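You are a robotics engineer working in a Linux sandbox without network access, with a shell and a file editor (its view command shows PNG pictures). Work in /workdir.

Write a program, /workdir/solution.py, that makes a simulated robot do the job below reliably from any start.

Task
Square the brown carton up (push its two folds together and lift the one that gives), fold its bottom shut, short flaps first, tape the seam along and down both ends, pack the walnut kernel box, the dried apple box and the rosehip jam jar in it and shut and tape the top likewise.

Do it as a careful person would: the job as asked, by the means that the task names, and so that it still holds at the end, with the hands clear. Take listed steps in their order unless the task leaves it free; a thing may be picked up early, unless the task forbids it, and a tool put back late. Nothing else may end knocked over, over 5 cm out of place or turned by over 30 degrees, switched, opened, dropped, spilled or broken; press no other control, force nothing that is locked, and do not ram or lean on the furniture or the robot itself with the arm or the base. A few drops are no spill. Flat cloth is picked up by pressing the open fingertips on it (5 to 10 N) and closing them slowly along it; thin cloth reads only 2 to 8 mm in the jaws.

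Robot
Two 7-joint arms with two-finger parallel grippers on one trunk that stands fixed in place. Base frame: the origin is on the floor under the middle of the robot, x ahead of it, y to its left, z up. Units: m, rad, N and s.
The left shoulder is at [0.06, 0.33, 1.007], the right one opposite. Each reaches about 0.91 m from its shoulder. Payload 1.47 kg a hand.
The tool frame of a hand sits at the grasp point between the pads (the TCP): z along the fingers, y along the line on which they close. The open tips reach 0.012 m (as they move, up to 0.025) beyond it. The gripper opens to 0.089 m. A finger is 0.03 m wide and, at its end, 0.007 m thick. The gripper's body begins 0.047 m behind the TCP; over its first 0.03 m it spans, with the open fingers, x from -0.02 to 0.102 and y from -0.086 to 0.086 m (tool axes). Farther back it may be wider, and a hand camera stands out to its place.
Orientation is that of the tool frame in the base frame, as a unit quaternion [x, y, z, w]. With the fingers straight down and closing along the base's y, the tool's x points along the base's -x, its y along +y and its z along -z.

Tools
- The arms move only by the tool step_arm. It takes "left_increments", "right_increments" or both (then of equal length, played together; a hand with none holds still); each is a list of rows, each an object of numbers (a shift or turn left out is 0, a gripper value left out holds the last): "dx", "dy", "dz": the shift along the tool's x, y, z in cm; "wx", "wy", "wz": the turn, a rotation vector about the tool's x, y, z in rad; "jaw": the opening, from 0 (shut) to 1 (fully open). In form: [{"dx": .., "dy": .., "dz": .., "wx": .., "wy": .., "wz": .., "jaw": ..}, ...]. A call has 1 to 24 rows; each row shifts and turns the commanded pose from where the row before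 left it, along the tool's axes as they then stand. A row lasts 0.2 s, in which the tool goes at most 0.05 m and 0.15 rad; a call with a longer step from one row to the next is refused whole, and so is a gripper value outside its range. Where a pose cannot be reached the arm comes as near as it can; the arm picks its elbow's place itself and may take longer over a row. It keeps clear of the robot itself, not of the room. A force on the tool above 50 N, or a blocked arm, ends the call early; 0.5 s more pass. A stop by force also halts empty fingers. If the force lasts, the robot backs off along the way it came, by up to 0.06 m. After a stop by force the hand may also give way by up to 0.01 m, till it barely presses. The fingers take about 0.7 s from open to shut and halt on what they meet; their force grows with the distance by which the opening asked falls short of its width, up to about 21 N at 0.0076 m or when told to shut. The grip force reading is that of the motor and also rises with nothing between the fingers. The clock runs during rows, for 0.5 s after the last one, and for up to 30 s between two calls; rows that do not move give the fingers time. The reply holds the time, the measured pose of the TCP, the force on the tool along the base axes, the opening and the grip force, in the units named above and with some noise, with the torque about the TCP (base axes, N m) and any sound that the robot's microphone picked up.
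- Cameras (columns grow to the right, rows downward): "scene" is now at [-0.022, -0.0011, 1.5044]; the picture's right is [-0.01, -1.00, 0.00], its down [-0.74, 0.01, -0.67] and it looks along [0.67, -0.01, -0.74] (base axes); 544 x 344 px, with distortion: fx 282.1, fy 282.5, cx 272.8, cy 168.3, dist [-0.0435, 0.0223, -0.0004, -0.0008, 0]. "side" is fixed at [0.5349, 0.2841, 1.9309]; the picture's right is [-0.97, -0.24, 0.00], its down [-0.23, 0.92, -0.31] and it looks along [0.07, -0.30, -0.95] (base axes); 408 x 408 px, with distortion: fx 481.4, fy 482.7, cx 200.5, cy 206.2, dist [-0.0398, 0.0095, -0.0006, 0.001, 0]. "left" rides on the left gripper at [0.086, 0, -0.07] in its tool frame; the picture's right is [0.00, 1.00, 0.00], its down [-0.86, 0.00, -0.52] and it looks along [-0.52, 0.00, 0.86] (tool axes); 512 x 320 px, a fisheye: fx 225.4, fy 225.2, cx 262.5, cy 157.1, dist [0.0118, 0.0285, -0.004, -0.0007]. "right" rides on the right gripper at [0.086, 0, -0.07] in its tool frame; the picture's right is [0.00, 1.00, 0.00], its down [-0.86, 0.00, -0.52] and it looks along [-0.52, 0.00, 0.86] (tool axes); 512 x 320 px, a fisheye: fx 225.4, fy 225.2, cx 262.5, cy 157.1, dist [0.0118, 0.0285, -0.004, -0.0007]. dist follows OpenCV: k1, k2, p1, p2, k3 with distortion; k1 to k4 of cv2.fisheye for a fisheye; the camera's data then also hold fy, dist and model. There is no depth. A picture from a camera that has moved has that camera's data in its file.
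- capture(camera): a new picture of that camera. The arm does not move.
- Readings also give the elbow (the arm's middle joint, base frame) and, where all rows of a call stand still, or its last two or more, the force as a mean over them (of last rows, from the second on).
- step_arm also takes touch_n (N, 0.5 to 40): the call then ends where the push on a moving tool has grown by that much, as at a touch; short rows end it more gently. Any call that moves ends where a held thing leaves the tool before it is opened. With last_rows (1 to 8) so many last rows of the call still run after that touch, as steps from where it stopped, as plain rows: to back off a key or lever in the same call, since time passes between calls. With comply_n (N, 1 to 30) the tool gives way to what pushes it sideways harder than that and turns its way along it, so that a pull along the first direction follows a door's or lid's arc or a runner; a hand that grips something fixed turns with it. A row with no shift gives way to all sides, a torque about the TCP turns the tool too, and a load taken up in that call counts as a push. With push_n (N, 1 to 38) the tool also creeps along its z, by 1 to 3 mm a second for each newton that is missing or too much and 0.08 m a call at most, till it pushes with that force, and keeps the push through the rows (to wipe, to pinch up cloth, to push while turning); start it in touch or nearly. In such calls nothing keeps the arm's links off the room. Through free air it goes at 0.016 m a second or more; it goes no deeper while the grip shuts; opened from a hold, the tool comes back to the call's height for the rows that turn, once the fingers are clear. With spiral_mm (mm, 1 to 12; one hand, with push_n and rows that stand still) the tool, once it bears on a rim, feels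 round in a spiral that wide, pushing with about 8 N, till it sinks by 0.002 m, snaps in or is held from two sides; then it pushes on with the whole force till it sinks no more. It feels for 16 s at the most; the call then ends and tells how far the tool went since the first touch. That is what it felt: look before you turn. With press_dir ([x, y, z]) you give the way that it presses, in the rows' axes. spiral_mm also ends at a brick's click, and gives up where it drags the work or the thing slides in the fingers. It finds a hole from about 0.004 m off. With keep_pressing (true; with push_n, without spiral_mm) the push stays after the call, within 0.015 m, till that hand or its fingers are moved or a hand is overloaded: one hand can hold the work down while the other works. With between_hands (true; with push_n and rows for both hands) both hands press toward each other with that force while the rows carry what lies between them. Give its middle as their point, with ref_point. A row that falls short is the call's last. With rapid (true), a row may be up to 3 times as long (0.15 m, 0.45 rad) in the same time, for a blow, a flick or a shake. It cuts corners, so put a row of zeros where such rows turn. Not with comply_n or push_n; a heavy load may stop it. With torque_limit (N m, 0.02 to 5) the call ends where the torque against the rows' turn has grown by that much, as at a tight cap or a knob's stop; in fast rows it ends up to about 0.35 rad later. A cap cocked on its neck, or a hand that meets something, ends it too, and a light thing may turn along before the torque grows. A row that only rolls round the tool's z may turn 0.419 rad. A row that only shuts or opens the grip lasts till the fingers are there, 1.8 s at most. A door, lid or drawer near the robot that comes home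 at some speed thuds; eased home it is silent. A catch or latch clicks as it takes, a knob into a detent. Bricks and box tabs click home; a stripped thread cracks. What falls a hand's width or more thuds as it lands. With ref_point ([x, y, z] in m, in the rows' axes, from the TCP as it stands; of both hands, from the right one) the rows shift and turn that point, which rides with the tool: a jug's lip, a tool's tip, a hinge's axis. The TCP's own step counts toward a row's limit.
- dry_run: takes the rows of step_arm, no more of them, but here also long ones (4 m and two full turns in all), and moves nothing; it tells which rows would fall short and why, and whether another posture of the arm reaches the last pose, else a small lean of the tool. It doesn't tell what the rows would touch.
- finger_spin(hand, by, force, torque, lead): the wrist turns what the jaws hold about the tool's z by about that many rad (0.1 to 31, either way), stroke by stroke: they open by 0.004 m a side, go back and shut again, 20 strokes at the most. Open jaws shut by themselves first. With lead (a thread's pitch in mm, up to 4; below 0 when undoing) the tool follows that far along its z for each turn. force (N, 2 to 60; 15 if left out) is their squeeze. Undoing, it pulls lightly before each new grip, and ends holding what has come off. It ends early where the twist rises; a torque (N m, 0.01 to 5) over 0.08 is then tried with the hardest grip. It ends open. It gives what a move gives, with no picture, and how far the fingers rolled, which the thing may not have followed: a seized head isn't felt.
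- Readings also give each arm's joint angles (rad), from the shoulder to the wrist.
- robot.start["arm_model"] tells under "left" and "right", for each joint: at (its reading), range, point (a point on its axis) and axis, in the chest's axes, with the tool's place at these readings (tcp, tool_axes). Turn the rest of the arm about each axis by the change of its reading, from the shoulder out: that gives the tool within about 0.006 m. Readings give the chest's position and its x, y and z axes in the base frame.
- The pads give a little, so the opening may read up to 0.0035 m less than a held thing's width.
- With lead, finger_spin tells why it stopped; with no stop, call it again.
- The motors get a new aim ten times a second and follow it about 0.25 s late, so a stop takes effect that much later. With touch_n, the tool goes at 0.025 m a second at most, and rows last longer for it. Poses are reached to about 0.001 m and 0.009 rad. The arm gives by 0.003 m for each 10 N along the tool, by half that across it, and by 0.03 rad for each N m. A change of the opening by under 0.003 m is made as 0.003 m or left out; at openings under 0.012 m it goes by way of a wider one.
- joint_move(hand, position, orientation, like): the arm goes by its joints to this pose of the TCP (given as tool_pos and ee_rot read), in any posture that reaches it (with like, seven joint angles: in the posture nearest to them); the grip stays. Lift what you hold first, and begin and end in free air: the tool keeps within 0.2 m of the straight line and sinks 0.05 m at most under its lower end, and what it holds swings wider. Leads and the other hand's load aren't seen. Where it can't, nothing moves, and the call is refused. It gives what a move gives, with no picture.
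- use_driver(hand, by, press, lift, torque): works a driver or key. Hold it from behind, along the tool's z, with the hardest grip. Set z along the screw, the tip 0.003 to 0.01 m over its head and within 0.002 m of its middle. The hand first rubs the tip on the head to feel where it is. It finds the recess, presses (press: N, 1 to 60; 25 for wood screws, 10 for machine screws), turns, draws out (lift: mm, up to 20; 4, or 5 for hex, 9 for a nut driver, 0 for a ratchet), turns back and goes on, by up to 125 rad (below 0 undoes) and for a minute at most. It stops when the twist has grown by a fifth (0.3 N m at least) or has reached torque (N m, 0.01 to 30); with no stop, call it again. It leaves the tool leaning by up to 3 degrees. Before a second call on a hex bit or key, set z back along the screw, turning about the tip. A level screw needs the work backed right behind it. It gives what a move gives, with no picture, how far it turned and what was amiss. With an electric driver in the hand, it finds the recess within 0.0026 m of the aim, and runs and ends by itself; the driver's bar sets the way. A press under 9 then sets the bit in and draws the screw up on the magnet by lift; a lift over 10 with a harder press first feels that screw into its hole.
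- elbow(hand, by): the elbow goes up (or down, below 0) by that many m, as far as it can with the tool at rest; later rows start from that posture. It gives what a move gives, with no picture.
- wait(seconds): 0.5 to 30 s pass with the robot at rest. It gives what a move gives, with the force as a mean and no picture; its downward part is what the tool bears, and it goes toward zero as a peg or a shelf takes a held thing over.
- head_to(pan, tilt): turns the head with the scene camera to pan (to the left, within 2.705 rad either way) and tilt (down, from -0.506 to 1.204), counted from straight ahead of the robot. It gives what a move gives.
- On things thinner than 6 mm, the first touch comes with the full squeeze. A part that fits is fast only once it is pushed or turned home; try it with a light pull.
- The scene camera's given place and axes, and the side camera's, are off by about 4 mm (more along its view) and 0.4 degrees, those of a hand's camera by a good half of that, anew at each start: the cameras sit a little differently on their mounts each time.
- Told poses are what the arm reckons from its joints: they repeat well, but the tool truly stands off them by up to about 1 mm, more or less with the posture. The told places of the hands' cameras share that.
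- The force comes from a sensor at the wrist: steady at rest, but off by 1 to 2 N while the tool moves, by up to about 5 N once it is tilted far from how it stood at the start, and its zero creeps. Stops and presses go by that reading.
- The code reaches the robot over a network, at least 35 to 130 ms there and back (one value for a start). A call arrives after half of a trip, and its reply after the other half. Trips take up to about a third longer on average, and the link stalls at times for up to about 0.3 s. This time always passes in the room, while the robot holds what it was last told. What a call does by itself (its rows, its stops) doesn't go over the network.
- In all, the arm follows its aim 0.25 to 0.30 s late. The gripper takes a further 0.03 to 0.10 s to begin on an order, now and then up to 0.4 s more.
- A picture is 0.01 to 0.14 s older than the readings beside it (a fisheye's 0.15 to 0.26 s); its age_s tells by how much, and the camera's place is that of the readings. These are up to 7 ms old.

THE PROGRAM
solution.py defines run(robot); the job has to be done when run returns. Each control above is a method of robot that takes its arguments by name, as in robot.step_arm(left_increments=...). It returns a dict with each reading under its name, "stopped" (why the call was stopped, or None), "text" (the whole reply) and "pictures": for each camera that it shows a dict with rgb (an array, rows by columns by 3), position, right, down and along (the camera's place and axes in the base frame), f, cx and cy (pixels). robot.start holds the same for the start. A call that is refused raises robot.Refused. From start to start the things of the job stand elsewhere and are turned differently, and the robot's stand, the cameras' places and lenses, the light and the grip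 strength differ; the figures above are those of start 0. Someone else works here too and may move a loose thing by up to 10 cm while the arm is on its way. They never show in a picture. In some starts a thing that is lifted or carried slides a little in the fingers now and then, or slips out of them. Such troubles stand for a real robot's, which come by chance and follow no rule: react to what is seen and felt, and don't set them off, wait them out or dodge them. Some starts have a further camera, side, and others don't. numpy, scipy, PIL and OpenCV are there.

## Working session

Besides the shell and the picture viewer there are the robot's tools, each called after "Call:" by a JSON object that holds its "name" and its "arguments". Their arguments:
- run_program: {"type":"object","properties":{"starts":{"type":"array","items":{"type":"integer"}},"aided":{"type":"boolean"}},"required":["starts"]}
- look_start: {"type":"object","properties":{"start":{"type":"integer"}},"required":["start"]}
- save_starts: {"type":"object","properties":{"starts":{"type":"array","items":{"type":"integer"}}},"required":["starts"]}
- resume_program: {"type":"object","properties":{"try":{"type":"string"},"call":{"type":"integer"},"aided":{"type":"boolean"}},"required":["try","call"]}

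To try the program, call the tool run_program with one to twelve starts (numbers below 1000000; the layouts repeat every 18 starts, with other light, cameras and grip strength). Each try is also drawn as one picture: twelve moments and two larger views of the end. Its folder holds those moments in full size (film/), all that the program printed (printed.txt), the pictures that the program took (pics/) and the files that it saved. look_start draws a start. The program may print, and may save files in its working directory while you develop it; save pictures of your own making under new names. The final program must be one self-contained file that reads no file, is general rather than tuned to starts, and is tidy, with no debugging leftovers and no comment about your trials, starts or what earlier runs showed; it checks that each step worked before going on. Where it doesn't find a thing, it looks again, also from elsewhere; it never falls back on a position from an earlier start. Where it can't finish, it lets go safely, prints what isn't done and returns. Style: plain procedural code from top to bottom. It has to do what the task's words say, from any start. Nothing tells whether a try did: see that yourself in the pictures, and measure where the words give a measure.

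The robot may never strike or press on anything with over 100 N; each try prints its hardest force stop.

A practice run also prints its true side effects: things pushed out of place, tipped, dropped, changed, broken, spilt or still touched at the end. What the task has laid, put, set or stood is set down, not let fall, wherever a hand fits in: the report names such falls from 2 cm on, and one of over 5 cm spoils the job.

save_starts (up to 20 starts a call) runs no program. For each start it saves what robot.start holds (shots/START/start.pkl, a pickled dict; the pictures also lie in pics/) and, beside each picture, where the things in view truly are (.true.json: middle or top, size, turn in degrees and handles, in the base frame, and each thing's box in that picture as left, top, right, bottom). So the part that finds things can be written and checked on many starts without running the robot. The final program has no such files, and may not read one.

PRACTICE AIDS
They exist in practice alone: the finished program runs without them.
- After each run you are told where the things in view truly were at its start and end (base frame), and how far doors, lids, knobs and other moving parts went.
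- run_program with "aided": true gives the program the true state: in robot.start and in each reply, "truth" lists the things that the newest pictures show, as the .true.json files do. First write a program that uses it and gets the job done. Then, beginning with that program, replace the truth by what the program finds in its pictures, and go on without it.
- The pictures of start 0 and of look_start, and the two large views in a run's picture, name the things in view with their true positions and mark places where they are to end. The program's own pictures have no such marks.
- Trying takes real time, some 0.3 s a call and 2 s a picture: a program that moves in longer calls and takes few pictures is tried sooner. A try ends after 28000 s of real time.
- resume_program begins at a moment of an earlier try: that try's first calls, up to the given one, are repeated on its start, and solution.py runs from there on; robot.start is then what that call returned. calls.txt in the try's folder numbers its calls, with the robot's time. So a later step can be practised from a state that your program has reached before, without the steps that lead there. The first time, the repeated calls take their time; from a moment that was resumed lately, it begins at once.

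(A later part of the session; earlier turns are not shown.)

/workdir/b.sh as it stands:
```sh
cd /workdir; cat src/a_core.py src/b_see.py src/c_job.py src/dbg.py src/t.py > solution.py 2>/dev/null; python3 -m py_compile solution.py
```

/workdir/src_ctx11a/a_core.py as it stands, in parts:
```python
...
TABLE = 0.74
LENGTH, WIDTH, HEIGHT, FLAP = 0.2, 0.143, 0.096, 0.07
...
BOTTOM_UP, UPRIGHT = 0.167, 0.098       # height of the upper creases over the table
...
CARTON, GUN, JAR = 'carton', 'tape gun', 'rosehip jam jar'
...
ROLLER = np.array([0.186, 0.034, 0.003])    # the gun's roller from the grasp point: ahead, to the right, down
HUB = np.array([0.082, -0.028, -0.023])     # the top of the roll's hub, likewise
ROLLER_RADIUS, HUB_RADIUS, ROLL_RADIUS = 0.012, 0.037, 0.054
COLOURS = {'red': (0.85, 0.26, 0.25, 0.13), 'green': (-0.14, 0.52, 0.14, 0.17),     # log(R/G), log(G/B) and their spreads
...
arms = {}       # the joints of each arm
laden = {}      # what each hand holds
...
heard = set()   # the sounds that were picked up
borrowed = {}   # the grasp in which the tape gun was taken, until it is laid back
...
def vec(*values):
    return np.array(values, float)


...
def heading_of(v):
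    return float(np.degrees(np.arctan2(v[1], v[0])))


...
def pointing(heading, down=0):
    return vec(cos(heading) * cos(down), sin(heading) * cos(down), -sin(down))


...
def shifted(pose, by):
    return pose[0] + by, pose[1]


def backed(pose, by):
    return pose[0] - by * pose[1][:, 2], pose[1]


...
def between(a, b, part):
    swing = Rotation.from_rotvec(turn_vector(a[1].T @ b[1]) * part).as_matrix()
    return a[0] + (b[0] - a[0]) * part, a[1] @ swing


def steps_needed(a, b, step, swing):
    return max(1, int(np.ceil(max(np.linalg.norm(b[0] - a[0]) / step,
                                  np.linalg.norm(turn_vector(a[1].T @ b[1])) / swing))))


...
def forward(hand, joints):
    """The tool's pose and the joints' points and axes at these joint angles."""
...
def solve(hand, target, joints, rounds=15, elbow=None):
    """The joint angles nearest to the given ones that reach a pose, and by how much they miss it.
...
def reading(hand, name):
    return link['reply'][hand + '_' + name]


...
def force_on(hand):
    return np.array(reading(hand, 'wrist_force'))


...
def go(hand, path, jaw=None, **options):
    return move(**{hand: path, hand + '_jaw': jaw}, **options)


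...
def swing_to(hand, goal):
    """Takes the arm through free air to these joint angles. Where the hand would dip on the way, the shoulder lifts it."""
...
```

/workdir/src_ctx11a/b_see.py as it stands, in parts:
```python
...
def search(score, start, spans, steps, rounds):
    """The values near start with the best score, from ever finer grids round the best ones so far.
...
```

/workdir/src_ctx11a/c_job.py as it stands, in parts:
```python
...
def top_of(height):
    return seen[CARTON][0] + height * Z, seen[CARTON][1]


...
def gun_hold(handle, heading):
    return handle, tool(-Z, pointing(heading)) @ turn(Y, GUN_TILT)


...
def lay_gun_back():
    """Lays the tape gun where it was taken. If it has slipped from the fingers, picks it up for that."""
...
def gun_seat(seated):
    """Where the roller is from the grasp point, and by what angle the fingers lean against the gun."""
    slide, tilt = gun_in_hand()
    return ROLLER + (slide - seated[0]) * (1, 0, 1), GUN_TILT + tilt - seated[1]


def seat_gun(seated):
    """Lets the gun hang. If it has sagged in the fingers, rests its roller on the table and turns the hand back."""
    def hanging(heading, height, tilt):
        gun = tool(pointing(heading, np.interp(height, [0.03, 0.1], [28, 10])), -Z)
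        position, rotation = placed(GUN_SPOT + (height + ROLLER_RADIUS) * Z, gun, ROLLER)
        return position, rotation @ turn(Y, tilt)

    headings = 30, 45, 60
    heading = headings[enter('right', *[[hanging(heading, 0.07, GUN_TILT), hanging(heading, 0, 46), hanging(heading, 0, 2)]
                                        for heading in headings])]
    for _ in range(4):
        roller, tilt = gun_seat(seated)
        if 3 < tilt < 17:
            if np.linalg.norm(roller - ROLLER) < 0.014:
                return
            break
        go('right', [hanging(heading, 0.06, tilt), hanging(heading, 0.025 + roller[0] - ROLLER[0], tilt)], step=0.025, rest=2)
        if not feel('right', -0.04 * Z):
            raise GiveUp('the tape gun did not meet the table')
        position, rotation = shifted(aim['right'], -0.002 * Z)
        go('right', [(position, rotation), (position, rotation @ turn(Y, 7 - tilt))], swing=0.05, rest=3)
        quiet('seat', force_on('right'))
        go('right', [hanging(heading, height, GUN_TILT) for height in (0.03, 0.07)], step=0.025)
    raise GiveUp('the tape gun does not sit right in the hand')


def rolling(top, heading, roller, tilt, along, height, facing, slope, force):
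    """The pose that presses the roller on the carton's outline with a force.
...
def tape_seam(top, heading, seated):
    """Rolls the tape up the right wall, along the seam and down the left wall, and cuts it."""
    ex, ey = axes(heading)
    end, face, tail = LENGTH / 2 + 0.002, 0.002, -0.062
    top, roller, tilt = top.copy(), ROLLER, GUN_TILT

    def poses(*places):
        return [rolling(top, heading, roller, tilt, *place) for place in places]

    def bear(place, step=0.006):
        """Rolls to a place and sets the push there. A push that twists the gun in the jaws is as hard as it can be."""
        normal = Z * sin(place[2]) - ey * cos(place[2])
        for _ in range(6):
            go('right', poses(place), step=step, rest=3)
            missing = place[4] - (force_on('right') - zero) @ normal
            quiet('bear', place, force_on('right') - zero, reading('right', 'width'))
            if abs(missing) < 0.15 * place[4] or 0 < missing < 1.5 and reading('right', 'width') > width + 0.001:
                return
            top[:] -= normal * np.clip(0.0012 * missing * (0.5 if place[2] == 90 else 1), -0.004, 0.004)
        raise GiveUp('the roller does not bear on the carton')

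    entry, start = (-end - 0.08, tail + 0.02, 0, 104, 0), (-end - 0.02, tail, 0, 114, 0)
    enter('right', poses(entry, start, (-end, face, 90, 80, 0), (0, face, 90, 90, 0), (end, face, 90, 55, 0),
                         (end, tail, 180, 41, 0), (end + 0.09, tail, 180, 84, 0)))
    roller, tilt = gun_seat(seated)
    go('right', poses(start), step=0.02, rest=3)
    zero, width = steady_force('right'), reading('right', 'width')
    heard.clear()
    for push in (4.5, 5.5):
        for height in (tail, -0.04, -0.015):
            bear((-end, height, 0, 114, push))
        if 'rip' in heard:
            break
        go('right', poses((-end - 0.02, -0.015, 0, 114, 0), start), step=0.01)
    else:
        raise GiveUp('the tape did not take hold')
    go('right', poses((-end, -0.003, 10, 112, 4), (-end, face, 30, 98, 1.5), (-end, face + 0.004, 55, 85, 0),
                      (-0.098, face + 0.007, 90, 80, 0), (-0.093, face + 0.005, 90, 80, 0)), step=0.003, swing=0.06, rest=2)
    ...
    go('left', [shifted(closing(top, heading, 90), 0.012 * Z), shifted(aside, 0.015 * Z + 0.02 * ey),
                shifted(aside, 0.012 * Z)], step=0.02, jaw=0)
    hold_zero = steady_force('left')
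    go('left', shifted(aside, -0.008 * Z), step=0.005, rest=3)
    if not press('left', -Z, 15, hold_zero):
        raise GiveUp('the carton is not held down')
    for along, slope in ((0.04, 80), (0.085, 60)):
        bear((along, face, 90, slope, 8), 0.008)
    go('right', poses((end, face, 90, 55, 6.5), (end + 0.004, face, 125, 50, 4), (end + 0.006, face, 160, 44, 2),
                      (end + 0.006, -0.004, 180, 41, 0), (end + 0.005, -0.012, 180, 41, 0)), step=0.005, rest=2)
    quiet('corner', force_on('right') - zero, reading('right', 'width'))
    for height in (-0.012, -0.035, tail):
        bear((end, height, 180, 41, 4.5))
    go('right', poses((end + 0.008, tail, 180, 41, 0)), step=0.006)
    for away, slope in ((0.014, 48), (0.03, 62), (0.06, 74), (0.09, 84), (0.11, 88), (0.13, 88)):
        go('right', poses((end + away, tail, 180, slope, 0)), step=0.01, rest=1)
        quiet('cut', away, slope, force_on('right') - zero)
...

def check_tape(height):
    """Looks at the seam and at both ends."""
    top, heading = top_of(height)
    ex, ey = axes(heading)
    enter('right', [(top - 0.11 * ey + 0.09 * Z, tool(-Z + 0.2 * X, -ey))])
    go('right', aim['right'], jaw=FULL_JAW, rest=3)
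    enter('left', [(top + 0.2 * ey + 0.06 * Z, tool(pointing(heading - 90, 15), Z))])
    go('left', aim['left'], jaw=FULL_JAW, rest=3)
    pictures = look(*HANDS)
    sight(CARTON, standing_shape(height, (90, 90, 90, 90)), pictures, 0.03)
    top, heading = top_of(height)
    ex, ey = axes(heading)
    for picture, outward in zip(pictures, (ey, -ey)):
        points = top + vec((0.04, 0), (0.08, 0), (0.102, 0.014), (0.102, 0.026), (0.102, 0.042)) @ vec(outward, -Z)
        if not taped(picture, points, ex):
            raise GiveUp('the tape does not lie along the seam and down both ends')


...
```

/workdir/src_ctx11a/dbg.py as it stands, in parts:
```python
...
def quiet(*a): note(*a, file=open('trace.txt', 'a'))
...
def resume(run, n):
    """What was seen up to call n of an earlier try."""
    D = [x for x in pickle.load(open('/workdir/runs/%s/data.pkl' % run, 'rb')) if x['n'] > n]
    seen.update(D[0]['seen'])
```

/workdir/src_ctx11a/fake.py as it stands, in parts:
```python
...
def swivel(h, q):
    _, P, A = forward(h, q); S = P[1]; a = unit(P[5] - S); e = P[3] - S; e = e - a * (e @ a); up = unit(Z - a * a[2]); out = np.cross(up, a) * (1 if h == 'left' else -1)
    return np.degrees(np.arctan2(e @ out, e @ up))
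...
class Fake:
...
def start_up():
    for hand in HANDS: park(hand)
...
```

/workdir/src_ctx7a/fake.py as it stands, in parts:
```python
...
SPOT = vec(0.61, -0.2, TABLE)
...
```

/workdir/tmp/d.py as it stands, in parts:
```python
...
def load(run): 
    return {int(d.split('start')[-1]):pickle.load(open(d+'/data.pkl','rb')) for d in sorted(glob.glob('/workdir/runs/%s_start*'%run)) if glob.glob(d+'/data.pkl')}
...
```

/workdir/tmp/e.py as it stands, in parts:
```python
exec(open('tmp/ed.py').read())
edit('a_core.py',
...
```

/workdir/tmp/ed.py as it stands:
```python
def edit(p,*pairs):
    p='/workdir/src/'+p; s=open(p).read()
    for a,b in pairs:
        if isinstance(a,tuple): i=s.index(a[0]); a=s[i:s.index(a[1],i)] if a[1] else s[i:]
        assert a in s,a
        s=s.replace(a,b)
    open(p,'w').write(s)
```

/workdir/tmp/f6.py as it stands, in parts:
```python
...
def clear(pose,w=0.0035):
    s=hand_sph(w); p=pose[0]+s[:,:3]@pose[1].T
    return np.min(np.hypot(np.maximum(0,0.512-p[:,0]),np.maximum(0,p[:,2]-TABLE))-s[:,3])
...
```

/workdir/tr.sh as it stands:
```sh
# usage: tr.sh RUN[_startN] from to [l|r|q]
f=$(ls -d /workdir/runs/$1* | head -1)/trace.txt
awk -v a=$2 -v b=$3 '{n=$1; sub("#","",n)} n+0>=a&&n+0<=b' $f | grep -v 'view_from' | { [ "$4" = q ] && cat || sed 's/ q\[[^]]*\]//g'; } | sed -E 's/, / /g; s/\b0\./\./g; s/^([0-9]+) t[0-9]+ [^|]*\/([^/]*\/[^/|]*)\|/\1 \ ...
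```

```bash
cd /workdir && grep -h "robot's body\|robot itself\|would meet" runs/0[5-8]*/printed.txt | cut -c1-260 | head; sh tr.sh 079_start51 440 456 q | cut -d'|' -f1,3 | grep -v "^#" | cut -c1-150; sed -n 60,124p src/fake.py | grep -n "def " ; python3 - <<'E'
exec(open('/workdir/src/fake.py').read())
R=Fake(8)
print(forward('right',np.array(R.start['right_joint angles']))[1], forward('right',np.array(R.start['right_joint angles']))[0][0])
E
```

```text
#457 !! _job:1557/tape:1263/attempt:443/run_tape:1259/tape_seam:1233 step_arm right hand out of reach, approached as far as the arm can: row 1 (row 1: the arm would meet the robot's body; short by 0.023 m and 0.017 rad) F [-1.000 -0.0000 1.000] [0.0000 -0.0000
#458 !! whole_job:1565/tape:1266 step_arm right hand out of reach, approached as far as the arm can: row 1 (row 1: the arm would meet the robot's body; short by 0.029 m and 0.07 rad) F [-1.000 -0.0000 1.000] [0.0000 -0.0000 -4.0]
#459 !! whole_job:1565/tape:1269/withdraw:432 step_arm right hand out of reach, approached as far as the arm can: row 1 (row 1: the arm would meet the robot's body; short by 0.04 m and 0.0 rad) F [-1.000 -0.0000 1.000] [-0.0000 -0.0000 -4.0]
440 tape_seam:1238/bear:1202 | [.57 -.181 1.048] F[.7 -.6 2.9] w0.0221 q[-1.4 1.2 1.9 2.5 .8 -.3 1.1]
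441 tape_seam:1238/bear:1202 | [.57 -.18 1.048] F[-.3 -.9 4.7] w0.0221 q[-1.4 1.2 1.9 2.5 .8 -.3 1.1]
442 tape_seam:1238/bear:1202 | [.48 -.109 1.034] F[.3 -.9 3.6] w0.0221 q[-1.2 1.3 1.9 2.8 .4 -.8 1.1]
443 run_tape:1279/tape_seam:1239 | [.412 -.054 .984] F[-.1 -.5 -3.9] w0.0221 q[-.5 .5 1.1 2.9 -.1 -1.4 1.9]
444 run_tape:1279/tape_seam:1239 | [.412 -.055 .98] F[-.5 -.6 -3.7] w0.0221 q[-.5 .5 1.1 2.9 -.1 -1.4 1.8]
445 tape_seam:1243/bear:1202 | [.42 -.061 .983] F[-3.5 2.7 -3.8] w0.0228 q[-.6 .5 1.1 2.9 -.2 -1.3 1.9]
446 tape_seam:1243/bear:1202 | [.42 -.061 .96] F[-3.2 2.6 -3.2] w0.0228 q[-.5 .6 1.0 2.9 -.2 -1.4 1.8]
447 tape_seam:1243/bear:1202 | [.42 -.061 .934] F[-3.3 2.4 -3.6] w0.0233 q[-.4 .7 .9 2.9 -.2 -1.5 1.7]
448 run_tape:1279/tape_seam:1244 | [.411 -.053 .93] F[-.3 -.3 -3.9] w0.0223 q[-.3 .8 .9 2.9 -.2 -1.5 1.6]
449 run_tape:1279/tape_seam:1246 | [.421 -.061 .944] F[.0 -.7 -4.3] w0.0223 q[-.5 .7 1.0 2.9 -.2 -1.4 1.8]
450 run_tape:1279/tape_seam:1252 | [.421 -.061 .944] F[.1 -.4 -4.1] w0.0223 q[-.5 .7 1.0 2.9 -.2 -1.4 1.8]
451 t823 whole_job:1597/tape:1285 | [.541 -.156 1.155] F[-.4 -.6 -3.6] w0.0221 q[-1.6 1.0 1.9 2.5 -.6 -.1 2.7]
452 attempt:446/lay_gun_back:1134 | [.594 -.204 1.109] F[.2 .0 -4.0] w0.0221 q[-1.6 .9 1.8 2.4 -.6 .1 2.2]
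453 attempt:446/lay_gun_back:1134 | [.633 -.266 1.068] F[-.1 -.3 -4.6] w0.0221 q[-1.6 .9 1.7 2.2 -.6 .4 1.7]
454 attempt:446/lay_gun_back:1134 | [.652 -.336 1.037] F[.1 .1 -4.0] w0.0221 q[-1.5 .8 1.6 2.0 -.6 .6 1.2]
455 attempt:446/lay_gun_back:1134 | [.654 -.412 1.019] F[.5 .1 -4.1] w0.0221 q[-1.5 .7 1.5 1.9 -.5 .8 .7]
456 attempt:446/lay_gun_back:1134 | [.639 -.485 1.018] F[.4 .5 -4.4] w0.0221 q[-1.4 .7 1.4 1.7 -.5 1.0 .1]
2:    def step_arm(s, left_increments=None, right_increments=None, **k):
14:    def joint_move(s, hand, position, orientation, like):
19:    def elbow(s, hand, by):
27:    def head_to(s, **k): return s.reply()
28:    def show(s, only=None, bad=False, tag=''):
38:def feel(hand, by, force=2.0):
40:def take(hand,*a): laden[hand]=a[0]; link['robot'].w[hand]=a[1]+0.003
41:def gun_in_hand(): return vec(12,0)
42:def state(): pass
43:def press(*a, **k): return True
44:def start_up():
46:def layout(n):
60:def look(*a): return []
61:def sight(*a): return True
62:def quiet(*a, **k): pass
64:def blob(c, h, hx, hy, z0, z1):
[[ 0.06  -0.33   1.007]
 [ 0.06  -0.33   1.007]
 [ 0.03  -0.484  1.254]
 [ 0.081 -0.479  1.264]
 [ 0.419 -0.389  1.237]
 [ 0.419 -0.389  1.237]
 [ 0.49  -0.361  1.14 ]] [ 0.49  -0.362  0.991]
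```

```bash
cd /workdir && cat > tmp/f10.py <<'E'
exec(open('src/fake.py').read())
R=Fake(8); start_up()
def track(q,path):
    Q=[]
    for last,target in zip(path[:1]+path,path):
        n=steps_needed(last,target,0.02,0.1)
        for i in range(n):
            q,m=solve('right',between(last,target,(i+1)/n),q); Q.append(np.r_[q,swivel('right',q),m])
    return np.array(Q)
end,face,tail=0.102,0.002,-0.062
def post(pose,elbow):
    reach = backed(pose, 0.29)[0] - arms['right']['points'][1]; inward=np.radians(heading_of(reach))
    return solve('right', pose, vec(inward - 0.6, 0.6, 0.8, 1.7, -0.5, 1, 0), 60, elbow)[0]
for H in (BOTTOM_UP,UPRIGHT):
 for first,last in ((114,41),(128,25),(128,15)):
  places=[(-end-0.08,tail+0.02,0,104,0),(-end-.02,tail,0,first,0),(-end,face,90,80,0),(0,face,90,90,0),(end,face,90,55,0),(end,-.012,180,last,0),(end,tail,180,last,0)]
  for elbow in (25,42,60):
   for d in (0,0.03):
    top=SPOT+H*Z+d*pointing(20); h=54
    q=post(rolling(top,h,ROLLER,12,*places[0]),elbow)
    Q=track(q,[rolling(top,h,ROLLER,12,*p) for p in places]); P=forward('right',Q[-1,:7])[1]
    print('%.3f %d %d e%d d%.2f'%(H,first,last,elbow,d),'q4 %.2f..%.2f'%(Q[:,3].min(),Q[:,3].max()),'end',np.round(Q[-1,:7],1),'sw %.0f..%.0f'%(Q[:,7].min(),Q[:,7].max()),'wrist',np.round(P[5],2),'elb',np.round(P[3],2),'MISS' if Q[:,8].max()>1e-3 else '')
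E
python3 tmp/f10.py
```

```text
0.167 114 41 e25 d0.00 q4 1.04..2.91 end [-0.5 -1.   1.2  2.9  2.8  1.   0.2] sw -56..25 wrist [ 0.2  -0.19  1.06] elb [-0.13 -0.18  1.18] 
0.167 114 41 e25 d0.03 q4 0.79..2.80 end [-0.6 -0.8  1.2  2.8  2.7  1.   0.1] sw -47..25 wrist [ 0.24 -0.18  1.07] elb [-0.08 -0.18  1.22] 
0.167 114 41 e42 d0.00 q4 1.07..2.82 end [-2.4  0.5  2.9  2.8  2.8  0.7 -0.7] sw 5..42 wrist [ 0.25 -0.22  1.1 ] elb [ 0.01 -0.39  1.29] 
0.167 114 41 e42 d0.03 q4 0.82..2.72 end [-2.2  0.4  2.7  2.7  2.8  0.7 -0.8] sw 8..42 wrist [ 0.28 -0.22  1.1 ] elb [ 0.04 -0.39  1.3 ] 
0.167 114 41 e60 d0.00 q4 1.10..2.96 end [-0.9  1.   1.5  3.   0.  -1.2  1.3] sw 51..62 wrist [ 0.2  -0.2   0.99] elb [ 0.25 -0.5   1.16] 
0.167 114 41 e60 d0.03 q4 0.84..2.87 end [-0.9  1.1  1.5  2.9  0.  -1.1  1.2] sw 54..62 wrist [ 0.22 -0.18  0.99] elb [ 0.26 -0.5   1.15] 
0.167 128 25 e25 d0.00 q4 0.89..2.94 end [-0.4 -1.2  1.5  2.9  3.2  1.   0. ] sw -67..26 wrist [ 0.17 -0.16  1.01] elb [-0.16 -0.17  1.13] 
0.167 128 25 e25 d0.03 q4 -2.07..0.79 end [ 0.6  3.3 -0.1 -2.   0.2  0.4  1.8] sw -180..180 wrist [ 0.22 -0.2   0.9 ] elb [-0.01 -0.38  0.72] 
0.167 128 25 e42 d0.00 q4 0.91..2.93 end [-2.5  0.3  3.2  2.9  3.1  0.9 -1.1] sw -1..43 wrist [ 0.21 -0.21  1.05] elb [ 0.02 -0.36  1.3 ] 
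0.167 128 25 e42 d0.03 q4 0.41..2.83 end [-2.3  0.2  3.   2.8  3.   0.9 -1.1] sw 3..45 wrist [ 0.24 -0.2   1.05] elb [ 0.05 -0.35  1.3 ] 
0.167 128 25 e60 d0.00 q4 0.93..2.97 end [-0.5  1.   1.2  2.9 -0.1 -1.6  1.1] sw 48..62 wrist [ 0.17 -0.17  0.93] elb [ 0.31 -0.4   1.16] 
0.167 128 25 e60 d0.03 q4 0.47..2.88 end [-0.5  1.   1.2  2.8 -0.1 -1.5  1. ] sw 52..62 wrist [ 0.19 -0.16  0.93] elb [ 0.31 -0.42  1.14] 
0.167 128 15 e25 d0.00 q4 0.89..2.93 end [-0.4 -1.2  1.7  2.9  3.4  0.9 -0.2] sw -72..26 wrist [ 0.15 -0.15  0.97] elb [-0.18 -0.17  1.1 ] 
0.167 128 15 e25 d0.03 q4 -2.06..0.79 end [ 0.6  3.4 -0.1 -2.   0.1  0.2  1.7] sw -180..180 wrist [ 0.22 -0.19  0.86] elb [-0.03 -0.4   0.73] 
0.167 128 15 e42 d0.00 q4 0.91..2.96 end [-2.5  0.2  3.3  3.   3.2  1.1 -1.3] sw -3..43 wrist [ 0.2  -0.2   1.02] elb [ 0.05 -0.33  1.3 ] 
0.167 128 15 e42 d0.03 q4 0.41..2.87 end [-2.3  0.1  3.   2.9  3.1  1.1 -1.3] sw 1..45 wrist [ 0.23 -0.19  1.02] elb [ 0.08 -0.32  1.3 ] 
0.167 128 15 e60 d0.00 q4 0.93..2.97 end [-0.2  1.1  1.   2.8 -0.2 -1.8  0.9] sw 49..62 wrist [ 0.15 -0.16  0.89] elb [ 0.33 -0.35  1.13] 
0.167 128 15 e60 d0.03 q4 0.47..2.87 end [-0.3  1.1  1.   2.8 -0.2 -1.6  0.9] sw 53..62 wrist [ 0.18 -0.15  0.89] elb [ 0.33 -0.37  1.12] 
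0.098 114 41 e25 d0.00 q4 1.08..2.92 end [-0.6 -0.7  1.4  2.9  3.   1.2 -0.1] sw -44..25 wrist [ 0.22 -0.2   1.01] elb [-0.05 -0.18  1.24] 
0.098 114 41 e25 d0.03 q4 0.84..2.81 end [-0.8 -0.5  1.4  2.8  2.9  1.1 -0.3] sw -35..25 wrist [ 0.25 -0.19  1.02] elb [ 0.01 -0.2   1.27] 
0.098 114 41 e42 d0.00 q4 1.10..2.87 end [-2.   0.2  2.5  2.9  2.8  1.  -0.9] sw 8..42 wrist [ 0.25 -0.23  1.03] elb [ 0.07 -0.37  1.3 ] 
0.098 114 41 e42 d0.03 q4 0.87..2.77 end [-1.8  0.1  2.3  2.8  2.8  1.  -0.8] sw 6..42 wrist [ 0.28 -0.22  1.03] elb [ 0.1  -0.35  1.3 ] 
0.098 114 41 e60 d0.00 q4 1.13..2.95 end [-0.8  1.4  1.3  2.9 -0.2 -1.3  0.9] sw 60..83 wrist [ 0.19 -0.19  0.94] elb [ 0.3  -0.51  1.04] 
0.098 114 41 e60 d0.03 q4 0.89..2.86 end [-0.8  1.4  1.3  2.8 -0.2 -1.2  0.9] sw 60..82 wrist [ 0.22 -0.18  0.94] elb [ 0.3  -0.51  1.04] 
0.098 128 25 e25 d0.00 q4 0.85..2.94 end [-0.7 -0.8  1.8  2.9  3.4  1.2 -0.4] sw -50..26 wrist [ 0.18 -0.17  0.96] elb [-0.07 -0.15  1.2 ] 
0.098 128 25 e25 d0.03 q4 0.45..2.85 end [-0.8 -1.   1.8  2.8  3.3  1.2 -0.2] sw -56..36 wrist [ 0.2  -0.16  0.95] elb [-0.08 -0.12  1.17] MISS
0.098 128 25 e42 d0.00 q4 0.87..2.94 end [-2.   0.   2.7  2.9  3.1  1.3 -1.1] sw 0..42 wrist [ 0.22 -0.21  0.98] elb [ 0.1 -0.3  1.3] 
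0.098 128 25 e42 d0.03 q4 0.45..2.85 end [-0.6  1.6  1.1  2.8 -0.4 -1.4  0.5] sw 42..94 wrist [ 0.19 -0.15  0.9 ] elb [ 0.32 -0.47  0.97] MISS
0.098 128 25 e60 d0.00 q4 0.89..2.95 end [-0.5  1.4  1.   2.8 -0.4 -1.6  0.7] sw 59..82 wrist [ 0.16 -0.16  0.88] elb [ 0.34 -0.43  1.02] 
0.098 128 25 e60 d0.03 q4 0.46..2.86 end [-0.4  1.3  1.   2.7 -0.4 -1.5  0.9] sw 60..69 wrist [ 0.19 -0.16  0.87] elb [ 0.34 -0.41  1.06] MISS
0.098 128 15 e25 d0.00 q4 0.85..2.94 end [-0.8 -0.9  2.   2.9  3.6  1.3 -0.5] sw -51..26 wrist [ 0.16 -0.16  0.92] elb [-0.08 -0.13  1.18] 
0.098 128 15 e25 d0.03 q4 0.45..2.85 end [-0.8 -1.   2.   2.8  3.6  1.2 -0.4] sw -58..36 wrist [ 0.19 -0.15  0.92] elb [-0.09 -0.1   1.13] MISS
0.098 128 15 e42 d0.00 q4 0.87..2.96 end [-2.  -0.2  2.8  2.9  3.2  1.5 -1.2] sw -4..42 wrist [ 0.2  -0.19  0.95] elb [ 0.12 -0.24  1.29] 
0.098 128 15 e42 d0.03 q4 0.45..2.85 end [-0.5  1.7  1.   2.7 -0.5 -1.5  0.4] sw 42..93 wrist [ 0.17 -0.14  0.86] elb [ 0.33 -0.43  0.95] MISS
0.098 128 15 e60 d0.00 q4 0.89..2.95 end [-0.3  1.5  0.9  2.7 -0.5 -1.7  0.6] sw 59..82 wrist [ 0.15 -0.15  0.84] elb [ 0.35 -0.39  1.  ] 
0.098 128 15 e60 d0.03 q4 0.46..2.85 end [-0.3  1.4  0.9  2.7 -0.4 -1.7  0.8] sw 60..69 wrist [ 0.18 -0.14  0.83] elb [ 0.35 -0.37  1.04] MISS
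```

```bash
cd /workdir && python3 - <<'E'
import glob,re,numpy as np
seen={}
for r in sorted(glob.glob('runs/0[5-7]*_start*')):
    try: L=open(r+'/trace.txt').read().split('\n')
    except: continue
    out=[]
    for i,l in enumerate(L):
        m=re.match(r'#(\d+) bear \[0.102 (\S+) 180 (\S+) (\S+)\] \[(\S+) (\S+) (\S+)\]',l)
        if m:
            w=re.findall(r' w(0.\d+)',L[i-1])
            out.append('%.1f/%.1f'%(-float(m[5])*.809+float(m[6])*.588,1000*float(w[-1])-21.9) if w else '?')
    if out: seen[int(r.split('start')[1])]=(r[5:8],out)
for k,v in sorted(seen.items()): print(k,v[0],' '.join(v[1][:9]))
E
```

```text
43 069 6.9/0.3 4.2/0.3 4.6/0.3 4.0/0.3
44 063 4.7/0.5 3.9/0.5 3.9/0.5
45 070 3.9/0.5 3.7/0.5 3.9/0.5 3.8/0.5 3.9/0.5 3.4/0.5 4.5/0.5 4.0/0.5
47 072 4.4/0.4 3.1/0.4 5.2/0.4 4.2/0.4 4.8/0.4 5.4/0.4 4.2/0.4 5.0/0.4 5.2/0.4
48 079 6.5/0.8 4.5/0.8 4.0/1.3 3.3/1.3 6.1/0.8 5.4/0.8 4.7/0.8 4.7/0.8 4.2/0.8
49 072 5.6/0.4 4.2/0.4 4.1/0.4 3.7/0.4 4.4/0.4 6.5/0.4 4.0/0.4 4.1/0.4 4.1/0.4
50 070 6.0/0.5 4.2/0.5 3.8/0.5 4.4/0.5 3.5/0.5 5.0/0.5 6.7/1.3 4.1/0.9 3.8/0.9
51 079 4.6/1.4 4.2/1.6 4.4/1.6 4.5/0.9 4.2/0.9 4.2/1.4
52 072 5.5/1.0 4.1/1.0 4.5/1.0 4.2/1.0 5.0/0.4 4.9/0.4 4.9/0.4
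53 072 5.1/0.5 4.7/0.5 4.1/0.5 5.2/0.5 4.3/0.5 5.0/0.5 4.7/0.5
54 078 3.5/0.2 2.7/0.2 1.9/0.2 2.0/0.2 0.9/0.2 2.5/0.2 2.7/0.2 1.7/0.2
55 079 3.0/1.6 3.1/2.1 2.4/2.1 3.6/2.4 3.1/2.4
56 075 5.9/0.8 4.6/0.8 4.4/0.8 3.6/0.8 4.8/0.8 5.9/1.3 5.2/1.3 5.8/1.3 4.1/1.3
57 075 4.1/0.5 2.8/0.5 4.6/0.5 4.3/0.5 5.3/0.5 4.3/0.5 4.4/0.5 4.7/0.5
58 079 5.8/0.9 4.3/0.9 3.6/0.9 4.2/0.9 3.5/0.9 4.9/0.9 6.6/0.6 4.9/0.6 5.1/0.6
59 079 5.6/0.5 4.4/0.5 3.9/0.5 4.1/0.5
60 079 3.7/0.3 4.5/0.3 4.0/0.3 3.4/0.3 4.8/0.3
```

```bash
cd /workdir && python3 - <<'E'
import pickle,cv2,numpy as np
D=pickle.load(open('/workdir/runs/079_start58/data.pkl','rb'))
a=[d for d in D if d['tag'].endswith('take_gun/find')][0]['pics']['right']['rgb']
b=pickle.load(open('/workdir/runs/083_start58/data.pkl','rb'))[0]['pics']['right']['rgb']
cv2.imwrite('tmp/a.png',np.hstack([cv2.resize(x[:300,110:410],None,fx=2.6,fy=2.6,interpolation=cv2.INTER_CUBIC) for x in (a,b)])[...,::-1])
E
```

```text
(no output)
```

View /workdir/tmp/a.png

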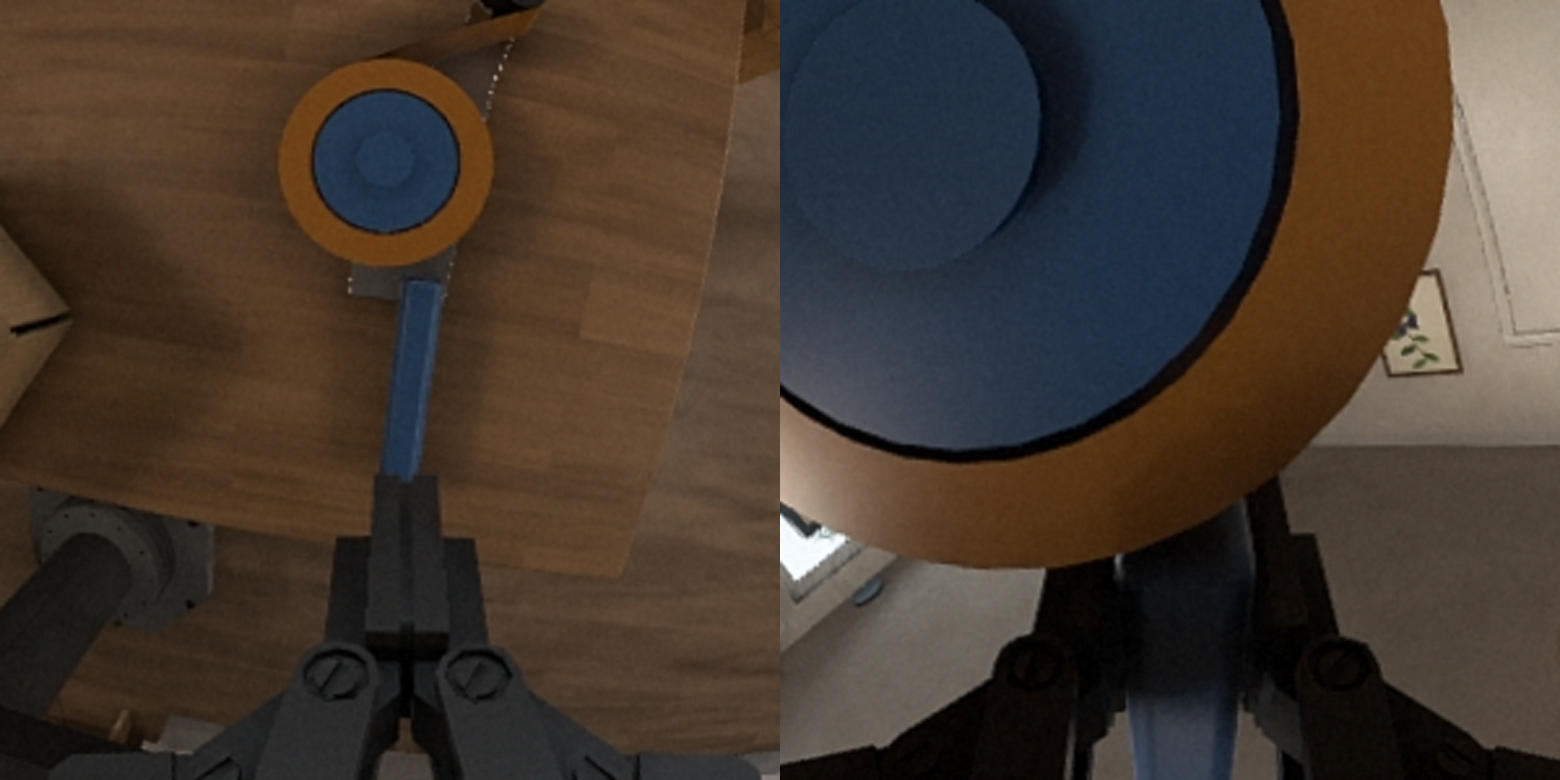

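```bash
cd /workdir && python3 - <<'E'
import glob,re,numpy as np
for r in sorted(glob.glob('runs/0[67]*_start*')):
    try: L=open(r+'/trace.txt').read().split('\n'); P=open(r+'/printed.txt').read().split('\n')
    except: continue
    first=None
    for i,l in enumerate(L):
        m=re.match(r'#(\d+) bear \[(\S+) (\S+) (\d+) ',l)
        if not m: continue
        q=re.findall(r'q(\[[^]]*\])',L[i-1])
        if not q: continue
        if m[4]=='0' and first is None: first=(int(m[1]),q[-1].replace(', ',' '))
        if m[4]=='180' and m[3]=='-0.0620' and first:
            n=int(m[1]); bad=[re.search(r'\(row \d+: (.*?);',p) for p in P if re.match(r'#(\d+) !!',p) and first[0]<=int(re.match(r'#(\d+)',p)[1])<=n+14]
            print(r[5:8],r[14:],'U' if n>300 else 'B',first[1],q[-1].replace(', ',' '),set(b[1][:22] for b in bad if b) or ''); first=None
E
```

```text
061 43 B [-0.9 0.9 0.9 1.4 0.9 0.8 1.6] [-2.2 0.5 2.7 2.8 2.8 0.6 -0.8] 
062 43 B [-0.9 0.9 0.9 1.4 0.9 0.8 1.6] [-2.2 0.4 2.7 2.7 2.9 0.7 -0.9] 
063 43 B [-0.9 0.9 0.9 1.4 0.9 0.8 1.6] [-2.1 0.5 2.7 2.8 2.8 0.6 -0.8] 
063 44 B [-0.9 0.9 1.0 1.5 1.0 0.8 1.5] [-2.2 0.5 2.7 2.8 2.8 0.7 -0.8] 
069 43 B [-0.8 1.0 0.9 1.4 0.9 0.8 1.5] [-2.0 0.2 2.5 2.9 2.8 0.9 -0.8] 
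070 45 B [-1.0 1.1 1.2 1.4 0.4 0.7 1.9] [-1.6 -0.1 2.1 2.9 -0.3 -1.3 2.4] 
070 45 U [-1.0 1.2 1.2 1.5 0.5 0.6 1.7] [-0.4 0.7 0.8 2.9 -0.3 -1.5 1.7] 
070 50 B [-1.0 1.1 1.2 1.4 0.5 0.7 1.8] [-1.6 -0.3 2.0 2.9 -0.4 -1.4 2.6] 
070 50 U [-0.8 1.0 0.9 1.4 0.9 0.8 1.6] [-2.1 0.2 2.6 2.8 2.9 0.9 -0.9] 
072 47 B [-1.0 1.1 1.2 1.4 0.6 0.7 1.8] [-1.7 -0.4 2.1 2.9 -0.5 -1.5 2.6] 
072 47 U [-1.0 1.2 1.2 1.5 0.6 0.6 1.6] [-0.4 0.8 0.9 2.9 -0.3 -1.5 1.6] 
072 48 B [-1.0 1.1 1.2 1.5 0.6 0.7 1.8] [-1.7 -0.3 2.0 2.9 -0.5 -1.4 2.6] 
072 49 B [-1.0 1.1 1.2 1.5 0.6 0.7 1.8] [-1.6 -0.3 2.0 2.9 -0.4 -1.4 2.6] 
072 49 U [-0.9 1.0 0.9 1.5 0.9 0.8 1.5] [-2.1 0.3 2.6 2.9 2.8 0.9 -0.8] 
072 51 B [-0.9 1.0 0.9 1.4 1.0 0.8 1.5] [-2.2 0.5 2.7 2.8 2.6 0.7 -0.7] {'the arm is stretched'}
072 51 U [-1.0 1.2 1.2 1.5 0.6 0.6 1.6] [-0.7 1.3 1.3 2.9 -0.1 -1.4 1.0] {'the arm would meet the'}
072 52 B [-0.8 0.9 0.9 1.4 0.9 0.9 1.7] [-2.2 0.5 2.7 2.8 2.8 0.6 -0.8] 
072 52 U [-1.0 1.2 1.2 1.5 0.6 0.6 1.6] [-0.7 1.3 1.3 2.9 -0.1 -1.3 1.0] 
072 53 B [-1.0 1.1 1.2 1.4 0.5 0.7 1.8] [-1.6 -0.3 2.0 2.9 -0.4 -1.4 2.6] 
072 53 U [-1.0 1.2 1.2 1.5 0.6 0.6 1.6] [-0.7 1.2 1.2 2.9 -0.2 -1.4 1.2] 
075 48 B [-1.0 1.1 1.2 1.5 0.6 0.7 1.7] [-1.7 -0.4 2.0 2.9 -0.5 -1.5 2.7] 
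075 51 B [-1.0 1.1 1.2 1.5 0.6 0.7 1.7] [-1.8 -0.4 2.1 2.8 -0.5 -1.5 2.6] 
075 51 U [-1.0 1.2 1.2 1.5 0.6 0.6 1.6] [-0.7 1.2 1.2 2.9 -0.2 -1.4 1.1] {'the arm would meet the'}
075 54 B [-1.0 1.1 1.2 1.5 0.6 0.7 1.8] [-0.8 0.6 1.4 2.9 -0.1 -1.2 1.7] 
075 54 U [-1.0 1.2 1.2 1.6 0.7 0.6 1.5] [-0.9 1.6 1.3 2.9 -0.2 -1.2 0.7] 
075 56 B [-1.0 1.1 1.2 1.4 0.6 0.7 1.8] [-1.7 -0.4 2.0 2.8 -0.5 -1.5 2.7] 
075 56 U [-0.8 1.0 0.9 1.4 0.9 0.8 1.5] [-2.1 0.2 2.5 2.9 2.8 0.9 -0.8] 
075 57 B [-1.0 1.1 1.2 1.5 0.6 0.7 1.7] [-0.8 0.5 1.2 2.9 -0.3 -1.2 1.9] 
075 57 U [-0.9 1.0 0.9 1.4 1.0 0.8 1.5] [-2.0 0.2 2.5 2.9 2.8 1.0 -0.8] 
076 55 B [-1.0 1.1 1.2 1.5 0.6 0.7 1.7] [-0.7 0.5 1.2 2.9 -0.3 -1.3 1.9] 
078 54 B [-1.0 1.1 1.2 1.4 0.5 0.7 1.8] [-0.8 0.6 1.4 2.9 0.0 -1.3 1.7] 
079 48 B [-1.1 1.1 1.2 1.5 0.6 0.7 1.7] [-1.7 -0.4 2.0 2.9 -0.5 -1.5 2.6] {'joint 7 at its end (1 '}
079 48 U [-0.9 1.0 0.9 1.5 1.0 0.8 1.4] [-2.0 0.3 2.4 2.9 2.7 1.0 -0.8] 
079 51 B [-0.9 1.0 0.9 1.4 1.0 0.8 1.5] [-2.2 0.5 2.6 2.8 2.6 0.7 -0.7] 
079 51 U [-1.0 1.2 1.2 1.6 0.6 0.6 1.6] [-0.4 0.7 0.9 2.9 -0.2 -1.5 1.7] 
079 55 B [-1.0 1.1 1.2 1.5 0.6 0.7 1.7] [-1.8 -0.4 2.1 2.8 -0.5 -1.6 2.6] {'joint 7 at its end (1 ', 'joint 3, 7 at its end '}
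079 58 B [-1.0 1.1 1.2 1.5 0.6 0.7 1.8] [-0.8 0.4 1.2 2.9 -0.3 -1.3 1.9] 
079 58 U [-0.9 1.0 0.9 1.5 1.0 0.8 1.4] [-2.0 0.2 2.4 2.9 2.8 1.0 -0.8] 
079 59 B [-1.1 1.1 1.2 1.5 0.6 0.6 1.7] [-1.8 -0.4 2.1 2.8 -0.5 -1.6 2.6] {'joint 7 at its end (1 ', 'joint 3, 7 at its end '}
079 60 B [-1.0 1.1 1.2 1.5 0.6 0.7 1.7] [-1.7 -0.4 2.1 2.8 -0.4 -1.5 2.6] {'joint 7 at its end (1 ', 'joint 3, 7 at its end '}
```

```bash
cd /workdir && python3 - <<'E'
exec(open('tmp/ed.py').read())
edit('c_job.py',
("end, face, tail = LENGTH / 2 + 0.002, 0.002, -0.062","end, face, tail = LENGTH / 2 + 0.002, 0.002, -0.057"),
(("    entry, start = (-end - 0.08","    roller, tilt = gun_seat(seated)\n    go('right', poses(start)"),
"""    entry, start = (-end - 0.07, tail + 0.02, 0, 104, 0), (-end - 0.02, tail, 0, 114, 0)
    swing_to('right', solve('right', poses(entry)[0], TAPING_POSTURE, 60, 42)[0])
"""),
("for push in (4.5, 5.5):\n        for height in (tail, -0.04, -0.015):","for push in (5.5, 6.5):\n        for height in (tail, -0.036, -0.015):"),
("0 < missing < 1.5 and reading('right', 'width') > width + 0.001","0 < missing and reading('right', 'width') > width + 0.0015"),
(("    go('right', poses((end, face, 90, 55, 6.5)","def check_tape"),
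"""    go('right', poses((end, face, 90, 55, 6.5), (end + 0.004, face, 125, 48, 4), (end + 0.006, face, 160, 38, 2),
                      (end + 0.006, -0.004, 180, 32, 0), (end + 0.005, -0.012, 180, 32, 0)), step=0.005, rest=2)
    quiet('corner', force_on('right') - zero, reading('right', 'width'))
    heard.clear()
    for height in (-0.012, -0.035, tail):
        bear((end, height, 180, 32, 5.5))
    go('right', poses((end + 0.008, tail, 180, 32, 0)), step=0.006)
    go('right', poses(*[(end + away, tail, 180, slope, 0) for away, slope in ((0.014, 44), (0.03, 60), (0.06, 70), (0.105, 70))]),
       step=0.012, rest=1)
    go('left', [shifted(aside, 0.03 * Z), shifted(aside, 0.12 * Z + 0.15 * Y)])
    return poses((end + 0.06, 0.03, 180, 75, 0), (end - 0.02, 0.12, 180, 75, 0))


"""))
edit('a_core.py',("ROLLER_RADIUS, HUB_RADIUS","TAPING_POSTURE = np.array([-0.9, 1.0, 0.9, 1.4, 1.0, 0.8, 1.5])    # from these joint angles the right arm gets round the carton\nROLLER_RADIUS, HUB_RADIUS"))
E
cat > src/t.py <<'E'
@guarded
def run(robot):
    resume('079_start55', 141); laden['right'] = GUN
    seen.update(pickle.load(open('/workdir/runs/079_start55/data.pkl', 'rb'))[-1]['seen'])
    print(reading('right', 'grip_force'))
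    go('right', tape_seam(*top_of(BOTTOM_UP), (vec(0.0011, 0.0027, 0.0023), 11.4)))
    print(heard)
    place = vec(0.68, -0.54, TABLE + 0.032), 10
    borrowed[GUN] = gun_hold(*place), place; lay_gun_back(); check_tape(BOTTOM_UP)
E
sh b.sh; sh tr.sh 079_start55 139 144 r | cut -c1-120
```

```text
#139 in hand [-.0004 .0034 .0058] 8.1 1.297
140 look:1635/look:531 | [.722 -.505 1.0] F[.7 -.9 -5.9] w0.0219
#141 see tape/run_tape carton (.612 -.201 54) q0.32 moved 2 err 1 -3 .7 bb=90 bt=3 fb=90 lb=90 lw=88 rb=90
142 run_tape:1279/tape_seam:1211 | [.83 -.364 1.037] F[.9 -.4 -4.7] w0.0219
143 look:1635/look:531 | [.829 -.364 1.037] F[.6 .0 -4.6] w0.0219
#144 in hand [-.0006 .0034 .0062] 8.4 1.5
```

Call:
{"name": "resume_program", "arguments": {"try": "079_start55", "call": 141, "aided": true}}

```text
start 55: the program ran to its end; ended at 359 s after 58 calls; force stops 0; side effects: none; picture: runs/085_start55/film.png
truly, at the start (base frame, m): brown carton middle [0.655, -0.252, 0.742], turned -67.0 degrees; walnut kernel box middle [0.689, 0.058, 0.769], turned 137.0 degrees; brown carton inside top [0.616, -0.268, 0.813], turned -67.0 degrees; dried apple box middle [0.754, 0.128, 0.767], turned 142.0 degrees; rosehip jam jar middle [0.626, -0.009, 0.781], turned 147.0 degrees; brown carton front bottom flap middle [0.578, -0.284, 0.742], turned to 0.0 degrees (shut 90.0, open 0.0); brown carton left bottom flap middle [0.569, -0.255, 0.748], turned to 0.0 degrees (shut 90.0, open 0.0); brown carton back bottom flap middle [0.632, -0.413, 0.751], turned to 0.0 degrees (shut 90.0, open 0.0); brown carton left wall middle [0.643, -0.224, 0.748], turned to 2.0 degrees (shut 90.0, open 0.0); produce board middle [0.691, 0.061, 0.744], turned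 137.0 degrees; brown carton back wall middle [0.709, -0.381, 0.751], turned to 178.0 degrees (shut 90.0, open 0.0); blue tape gun middle [0.688, -0.581, 0.769], turned 7.0 degrees; brown carton left top flap middle [0.717, -0.193, 0.748], turned to 0.0 degrees (shut 90.0, open 0.0); brown carton front top flap middle [0.732, -0.219, 0.742], turned to 0.0 degrees (shut 90.0, open 0.0); brown carton back top flap middle [0.786, -0.348, 0.751], turned to 0.0 degrees (shut 90.0, open 0.0)
truly, at the end (base frame, m): brown carton middle [0.564, -0.256, 0.859], turned -37.0 degrees; walnut kernel box middle [0.689, 0.058, 0.769], turned 137.0 degrees; brown carton inside top [0.607, -0.198, 0.901], turned -37.0 degrees; dried apple box middle [0.754, 0.128, 0.767], turned 142.0 degrees; rosehip jam jar middle [0.626, -0.009, 0.781], turned 147.0 degrees; brown carton right bottom flap middle [0.663, -0.239, 0.903], turned to 89.9 degrees (shut 90.0, open 0.0); brown carton right wall middle [0.69, -0.261, 0.859], turned to 87.5 degrees (shut 90.0, open 0.0); brown carton left wall middle [0.528, -0.139, 0.859], turned to 87.5 degrees (shut 90.0, open 0.0); brown carton back bottom flap middle [0.633, -0.173, 0.907], turned to 90.3 degrees (shut 90.0, open 0.0); brown carton left bottom flap middle [0.555, -0.162, 0.903], turned to 89.9 degrees (shut 90.0, open 0.0); brown carton front bottom flap middle [0.585, -0.227, 0.907], turned to 90.3 degrees (shut 90.0, open 0.0); brown carton back wall middle [0.654, -0.145, 0.859], turned to 92.5 degrees (shut 90.0, open 0.0); brown carton left top flap middle [0.528, -0.139, 0.779], turned to 0.0 degrees (shut 90.0, open 0.0); brown carton right top flap middle [0.69, -0.261, 0.779], turned to -0.0 degrees (shut 90.0, open 0.0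); brown carton back top flap middle [0.654, -0.145, 0.775], turned to 1.9 degrees (shut 90.0, open 0.0); brown carton front top flap middle [0.564, -0.255, 0.775], turned to 0.8 degrees (shut 90.0, open 0.0)
truly, parts that move: brown carton front bottom flap turns from 90 (shut) to 0 (open) degrees: 0 at the start, -1.4 to 90.4 on the way, 90.3 at the end; brown carton left bottom flap turns from 90 (shut) to 0 (open) degrees: 0 at the start, 0 to 119.5 on the way, 89.9 at the end; brown carton back bottom flap turns from 90 (shut) to 0 (open) degrees: 0 at the start, -1.6 to 90.3 on the way, 90.3 at the end; brown carton left wall turns from 90 (shut) to 0 (open) degrees: 2 at the start, 2 to 135 on the way, 87.5 at the end; brown carton back wall turns from 90 (shut) to 0 (open) degrees: 178 at the start, 45 to 178 on the way, 92.5 at the end; brown carton left top flap turns from 90 (shut) to 0 (open) degrees: 0 at the start, 0 to 0 on the way, 0 at the end; brown carton front top flap turns from 90 (shut) to 0 (open) degrees: 0 at the start, -0.6 to 1.5 on the way, 0.8 at the end; brown carton back top flap turns from 90 (shut) to 0 (open) degrees: 0 at the start, 0 to 2.7 on the way, 1.9 at the end
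21.0
{'snap', 'rip'}
#58 DONE
```

```bash
cd /workdir && cat > tmp/w.sh <<'E'
grep "heard\|bear \[\|cut \|corner\|in hand" runs/$1*/trace.txt | sed -E 's/bear \[(\S+) (\S+) (\S+) (\S+) (\S+)\]/\3@\2 \5N/; s/([0-9]\.[0-9])[0-9]+ /\1 /g' | awk '{printf "%s%s", $0, (NR%3?" | ":"\n")}'; echo
E
sh tmp/w.sh 085; python3 tmp/tl.py 085
```

```text
#3 in hand [-0.0 0.0 0.0061] 8.2 1.5 | #6 0@-0.0 5.5N [3.2 -2.9 0.200] 0.0224 | #7 0@-0.0 5.5N [3.8 -3.1 0.200] 0.0224
#8 heard: rip | #8 0@-0.0 5.5N [3.2 -2.7 -0.300] 0.0227 | #9 0@-0.0 5.5N [3.5 -2.9 0.0000] 0.0227
#10 0@-0.0 5.5N [4.0 -3.4 0.400] 0.0227 | #11 heard: rip | #11 0@-0.0 5.5N [3.4 -3.4 -0.600] 0.0232
#12 heard: rip, rip | #14 corner [0.3 -0.7 -0.300] 0.0219 | #15 90@0.0 9N [1.4 0.3 15.7] 0.0219
#16 90@0.0 9N [1.1 0.1 9.0] 0.0219 | #17 heard: rip | #17 90@0.0 9N [1.3 -1.3 10.2] 0.0219
#18 heard: rip | #18 90@0.0 9N [1.3 -1.1 10.7] 0.0219 | #19 90@0.0 9N [1.2 -0.8 9.4] 0.0219
#24 heard: rip, rip | #24 90@0.0 8N [0.9 -1.2 6.8] 0.0219 | #25 90@0.0 8N [0.8 -1.1 7.2] 0.0219
#26 heard: rip, rip | #26 90@0.0 8N [1.3 -1.1 6.5] 0.0219 | #27 90@0.0 8N [0.7 -1.0 7.2] 0.0219
#28 heard: rip | #29 corner [0.5 -0.9 -0.500] 0.0219 | #30 heard: rip
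#30 180@-0.0 5.5N [-3.1 2.2 -0.300] 0.0232 | #31 180@-0.0 5.5N [-2.9 2.1 -0.800] 0.0235 | #32 heard: rip
#32 180@-0.0 5.5N [-2.7 1.7 -0.200] 0.0235 | #33 180@-0.0 5.5N [-2.5 1.8 -0.400] 0.0235 | #35 heard: snap

                       1    2    3    4    5    6    7    8    9 
/085_start55 58 l #############################................
/085_start55 58 r ################################+............
```

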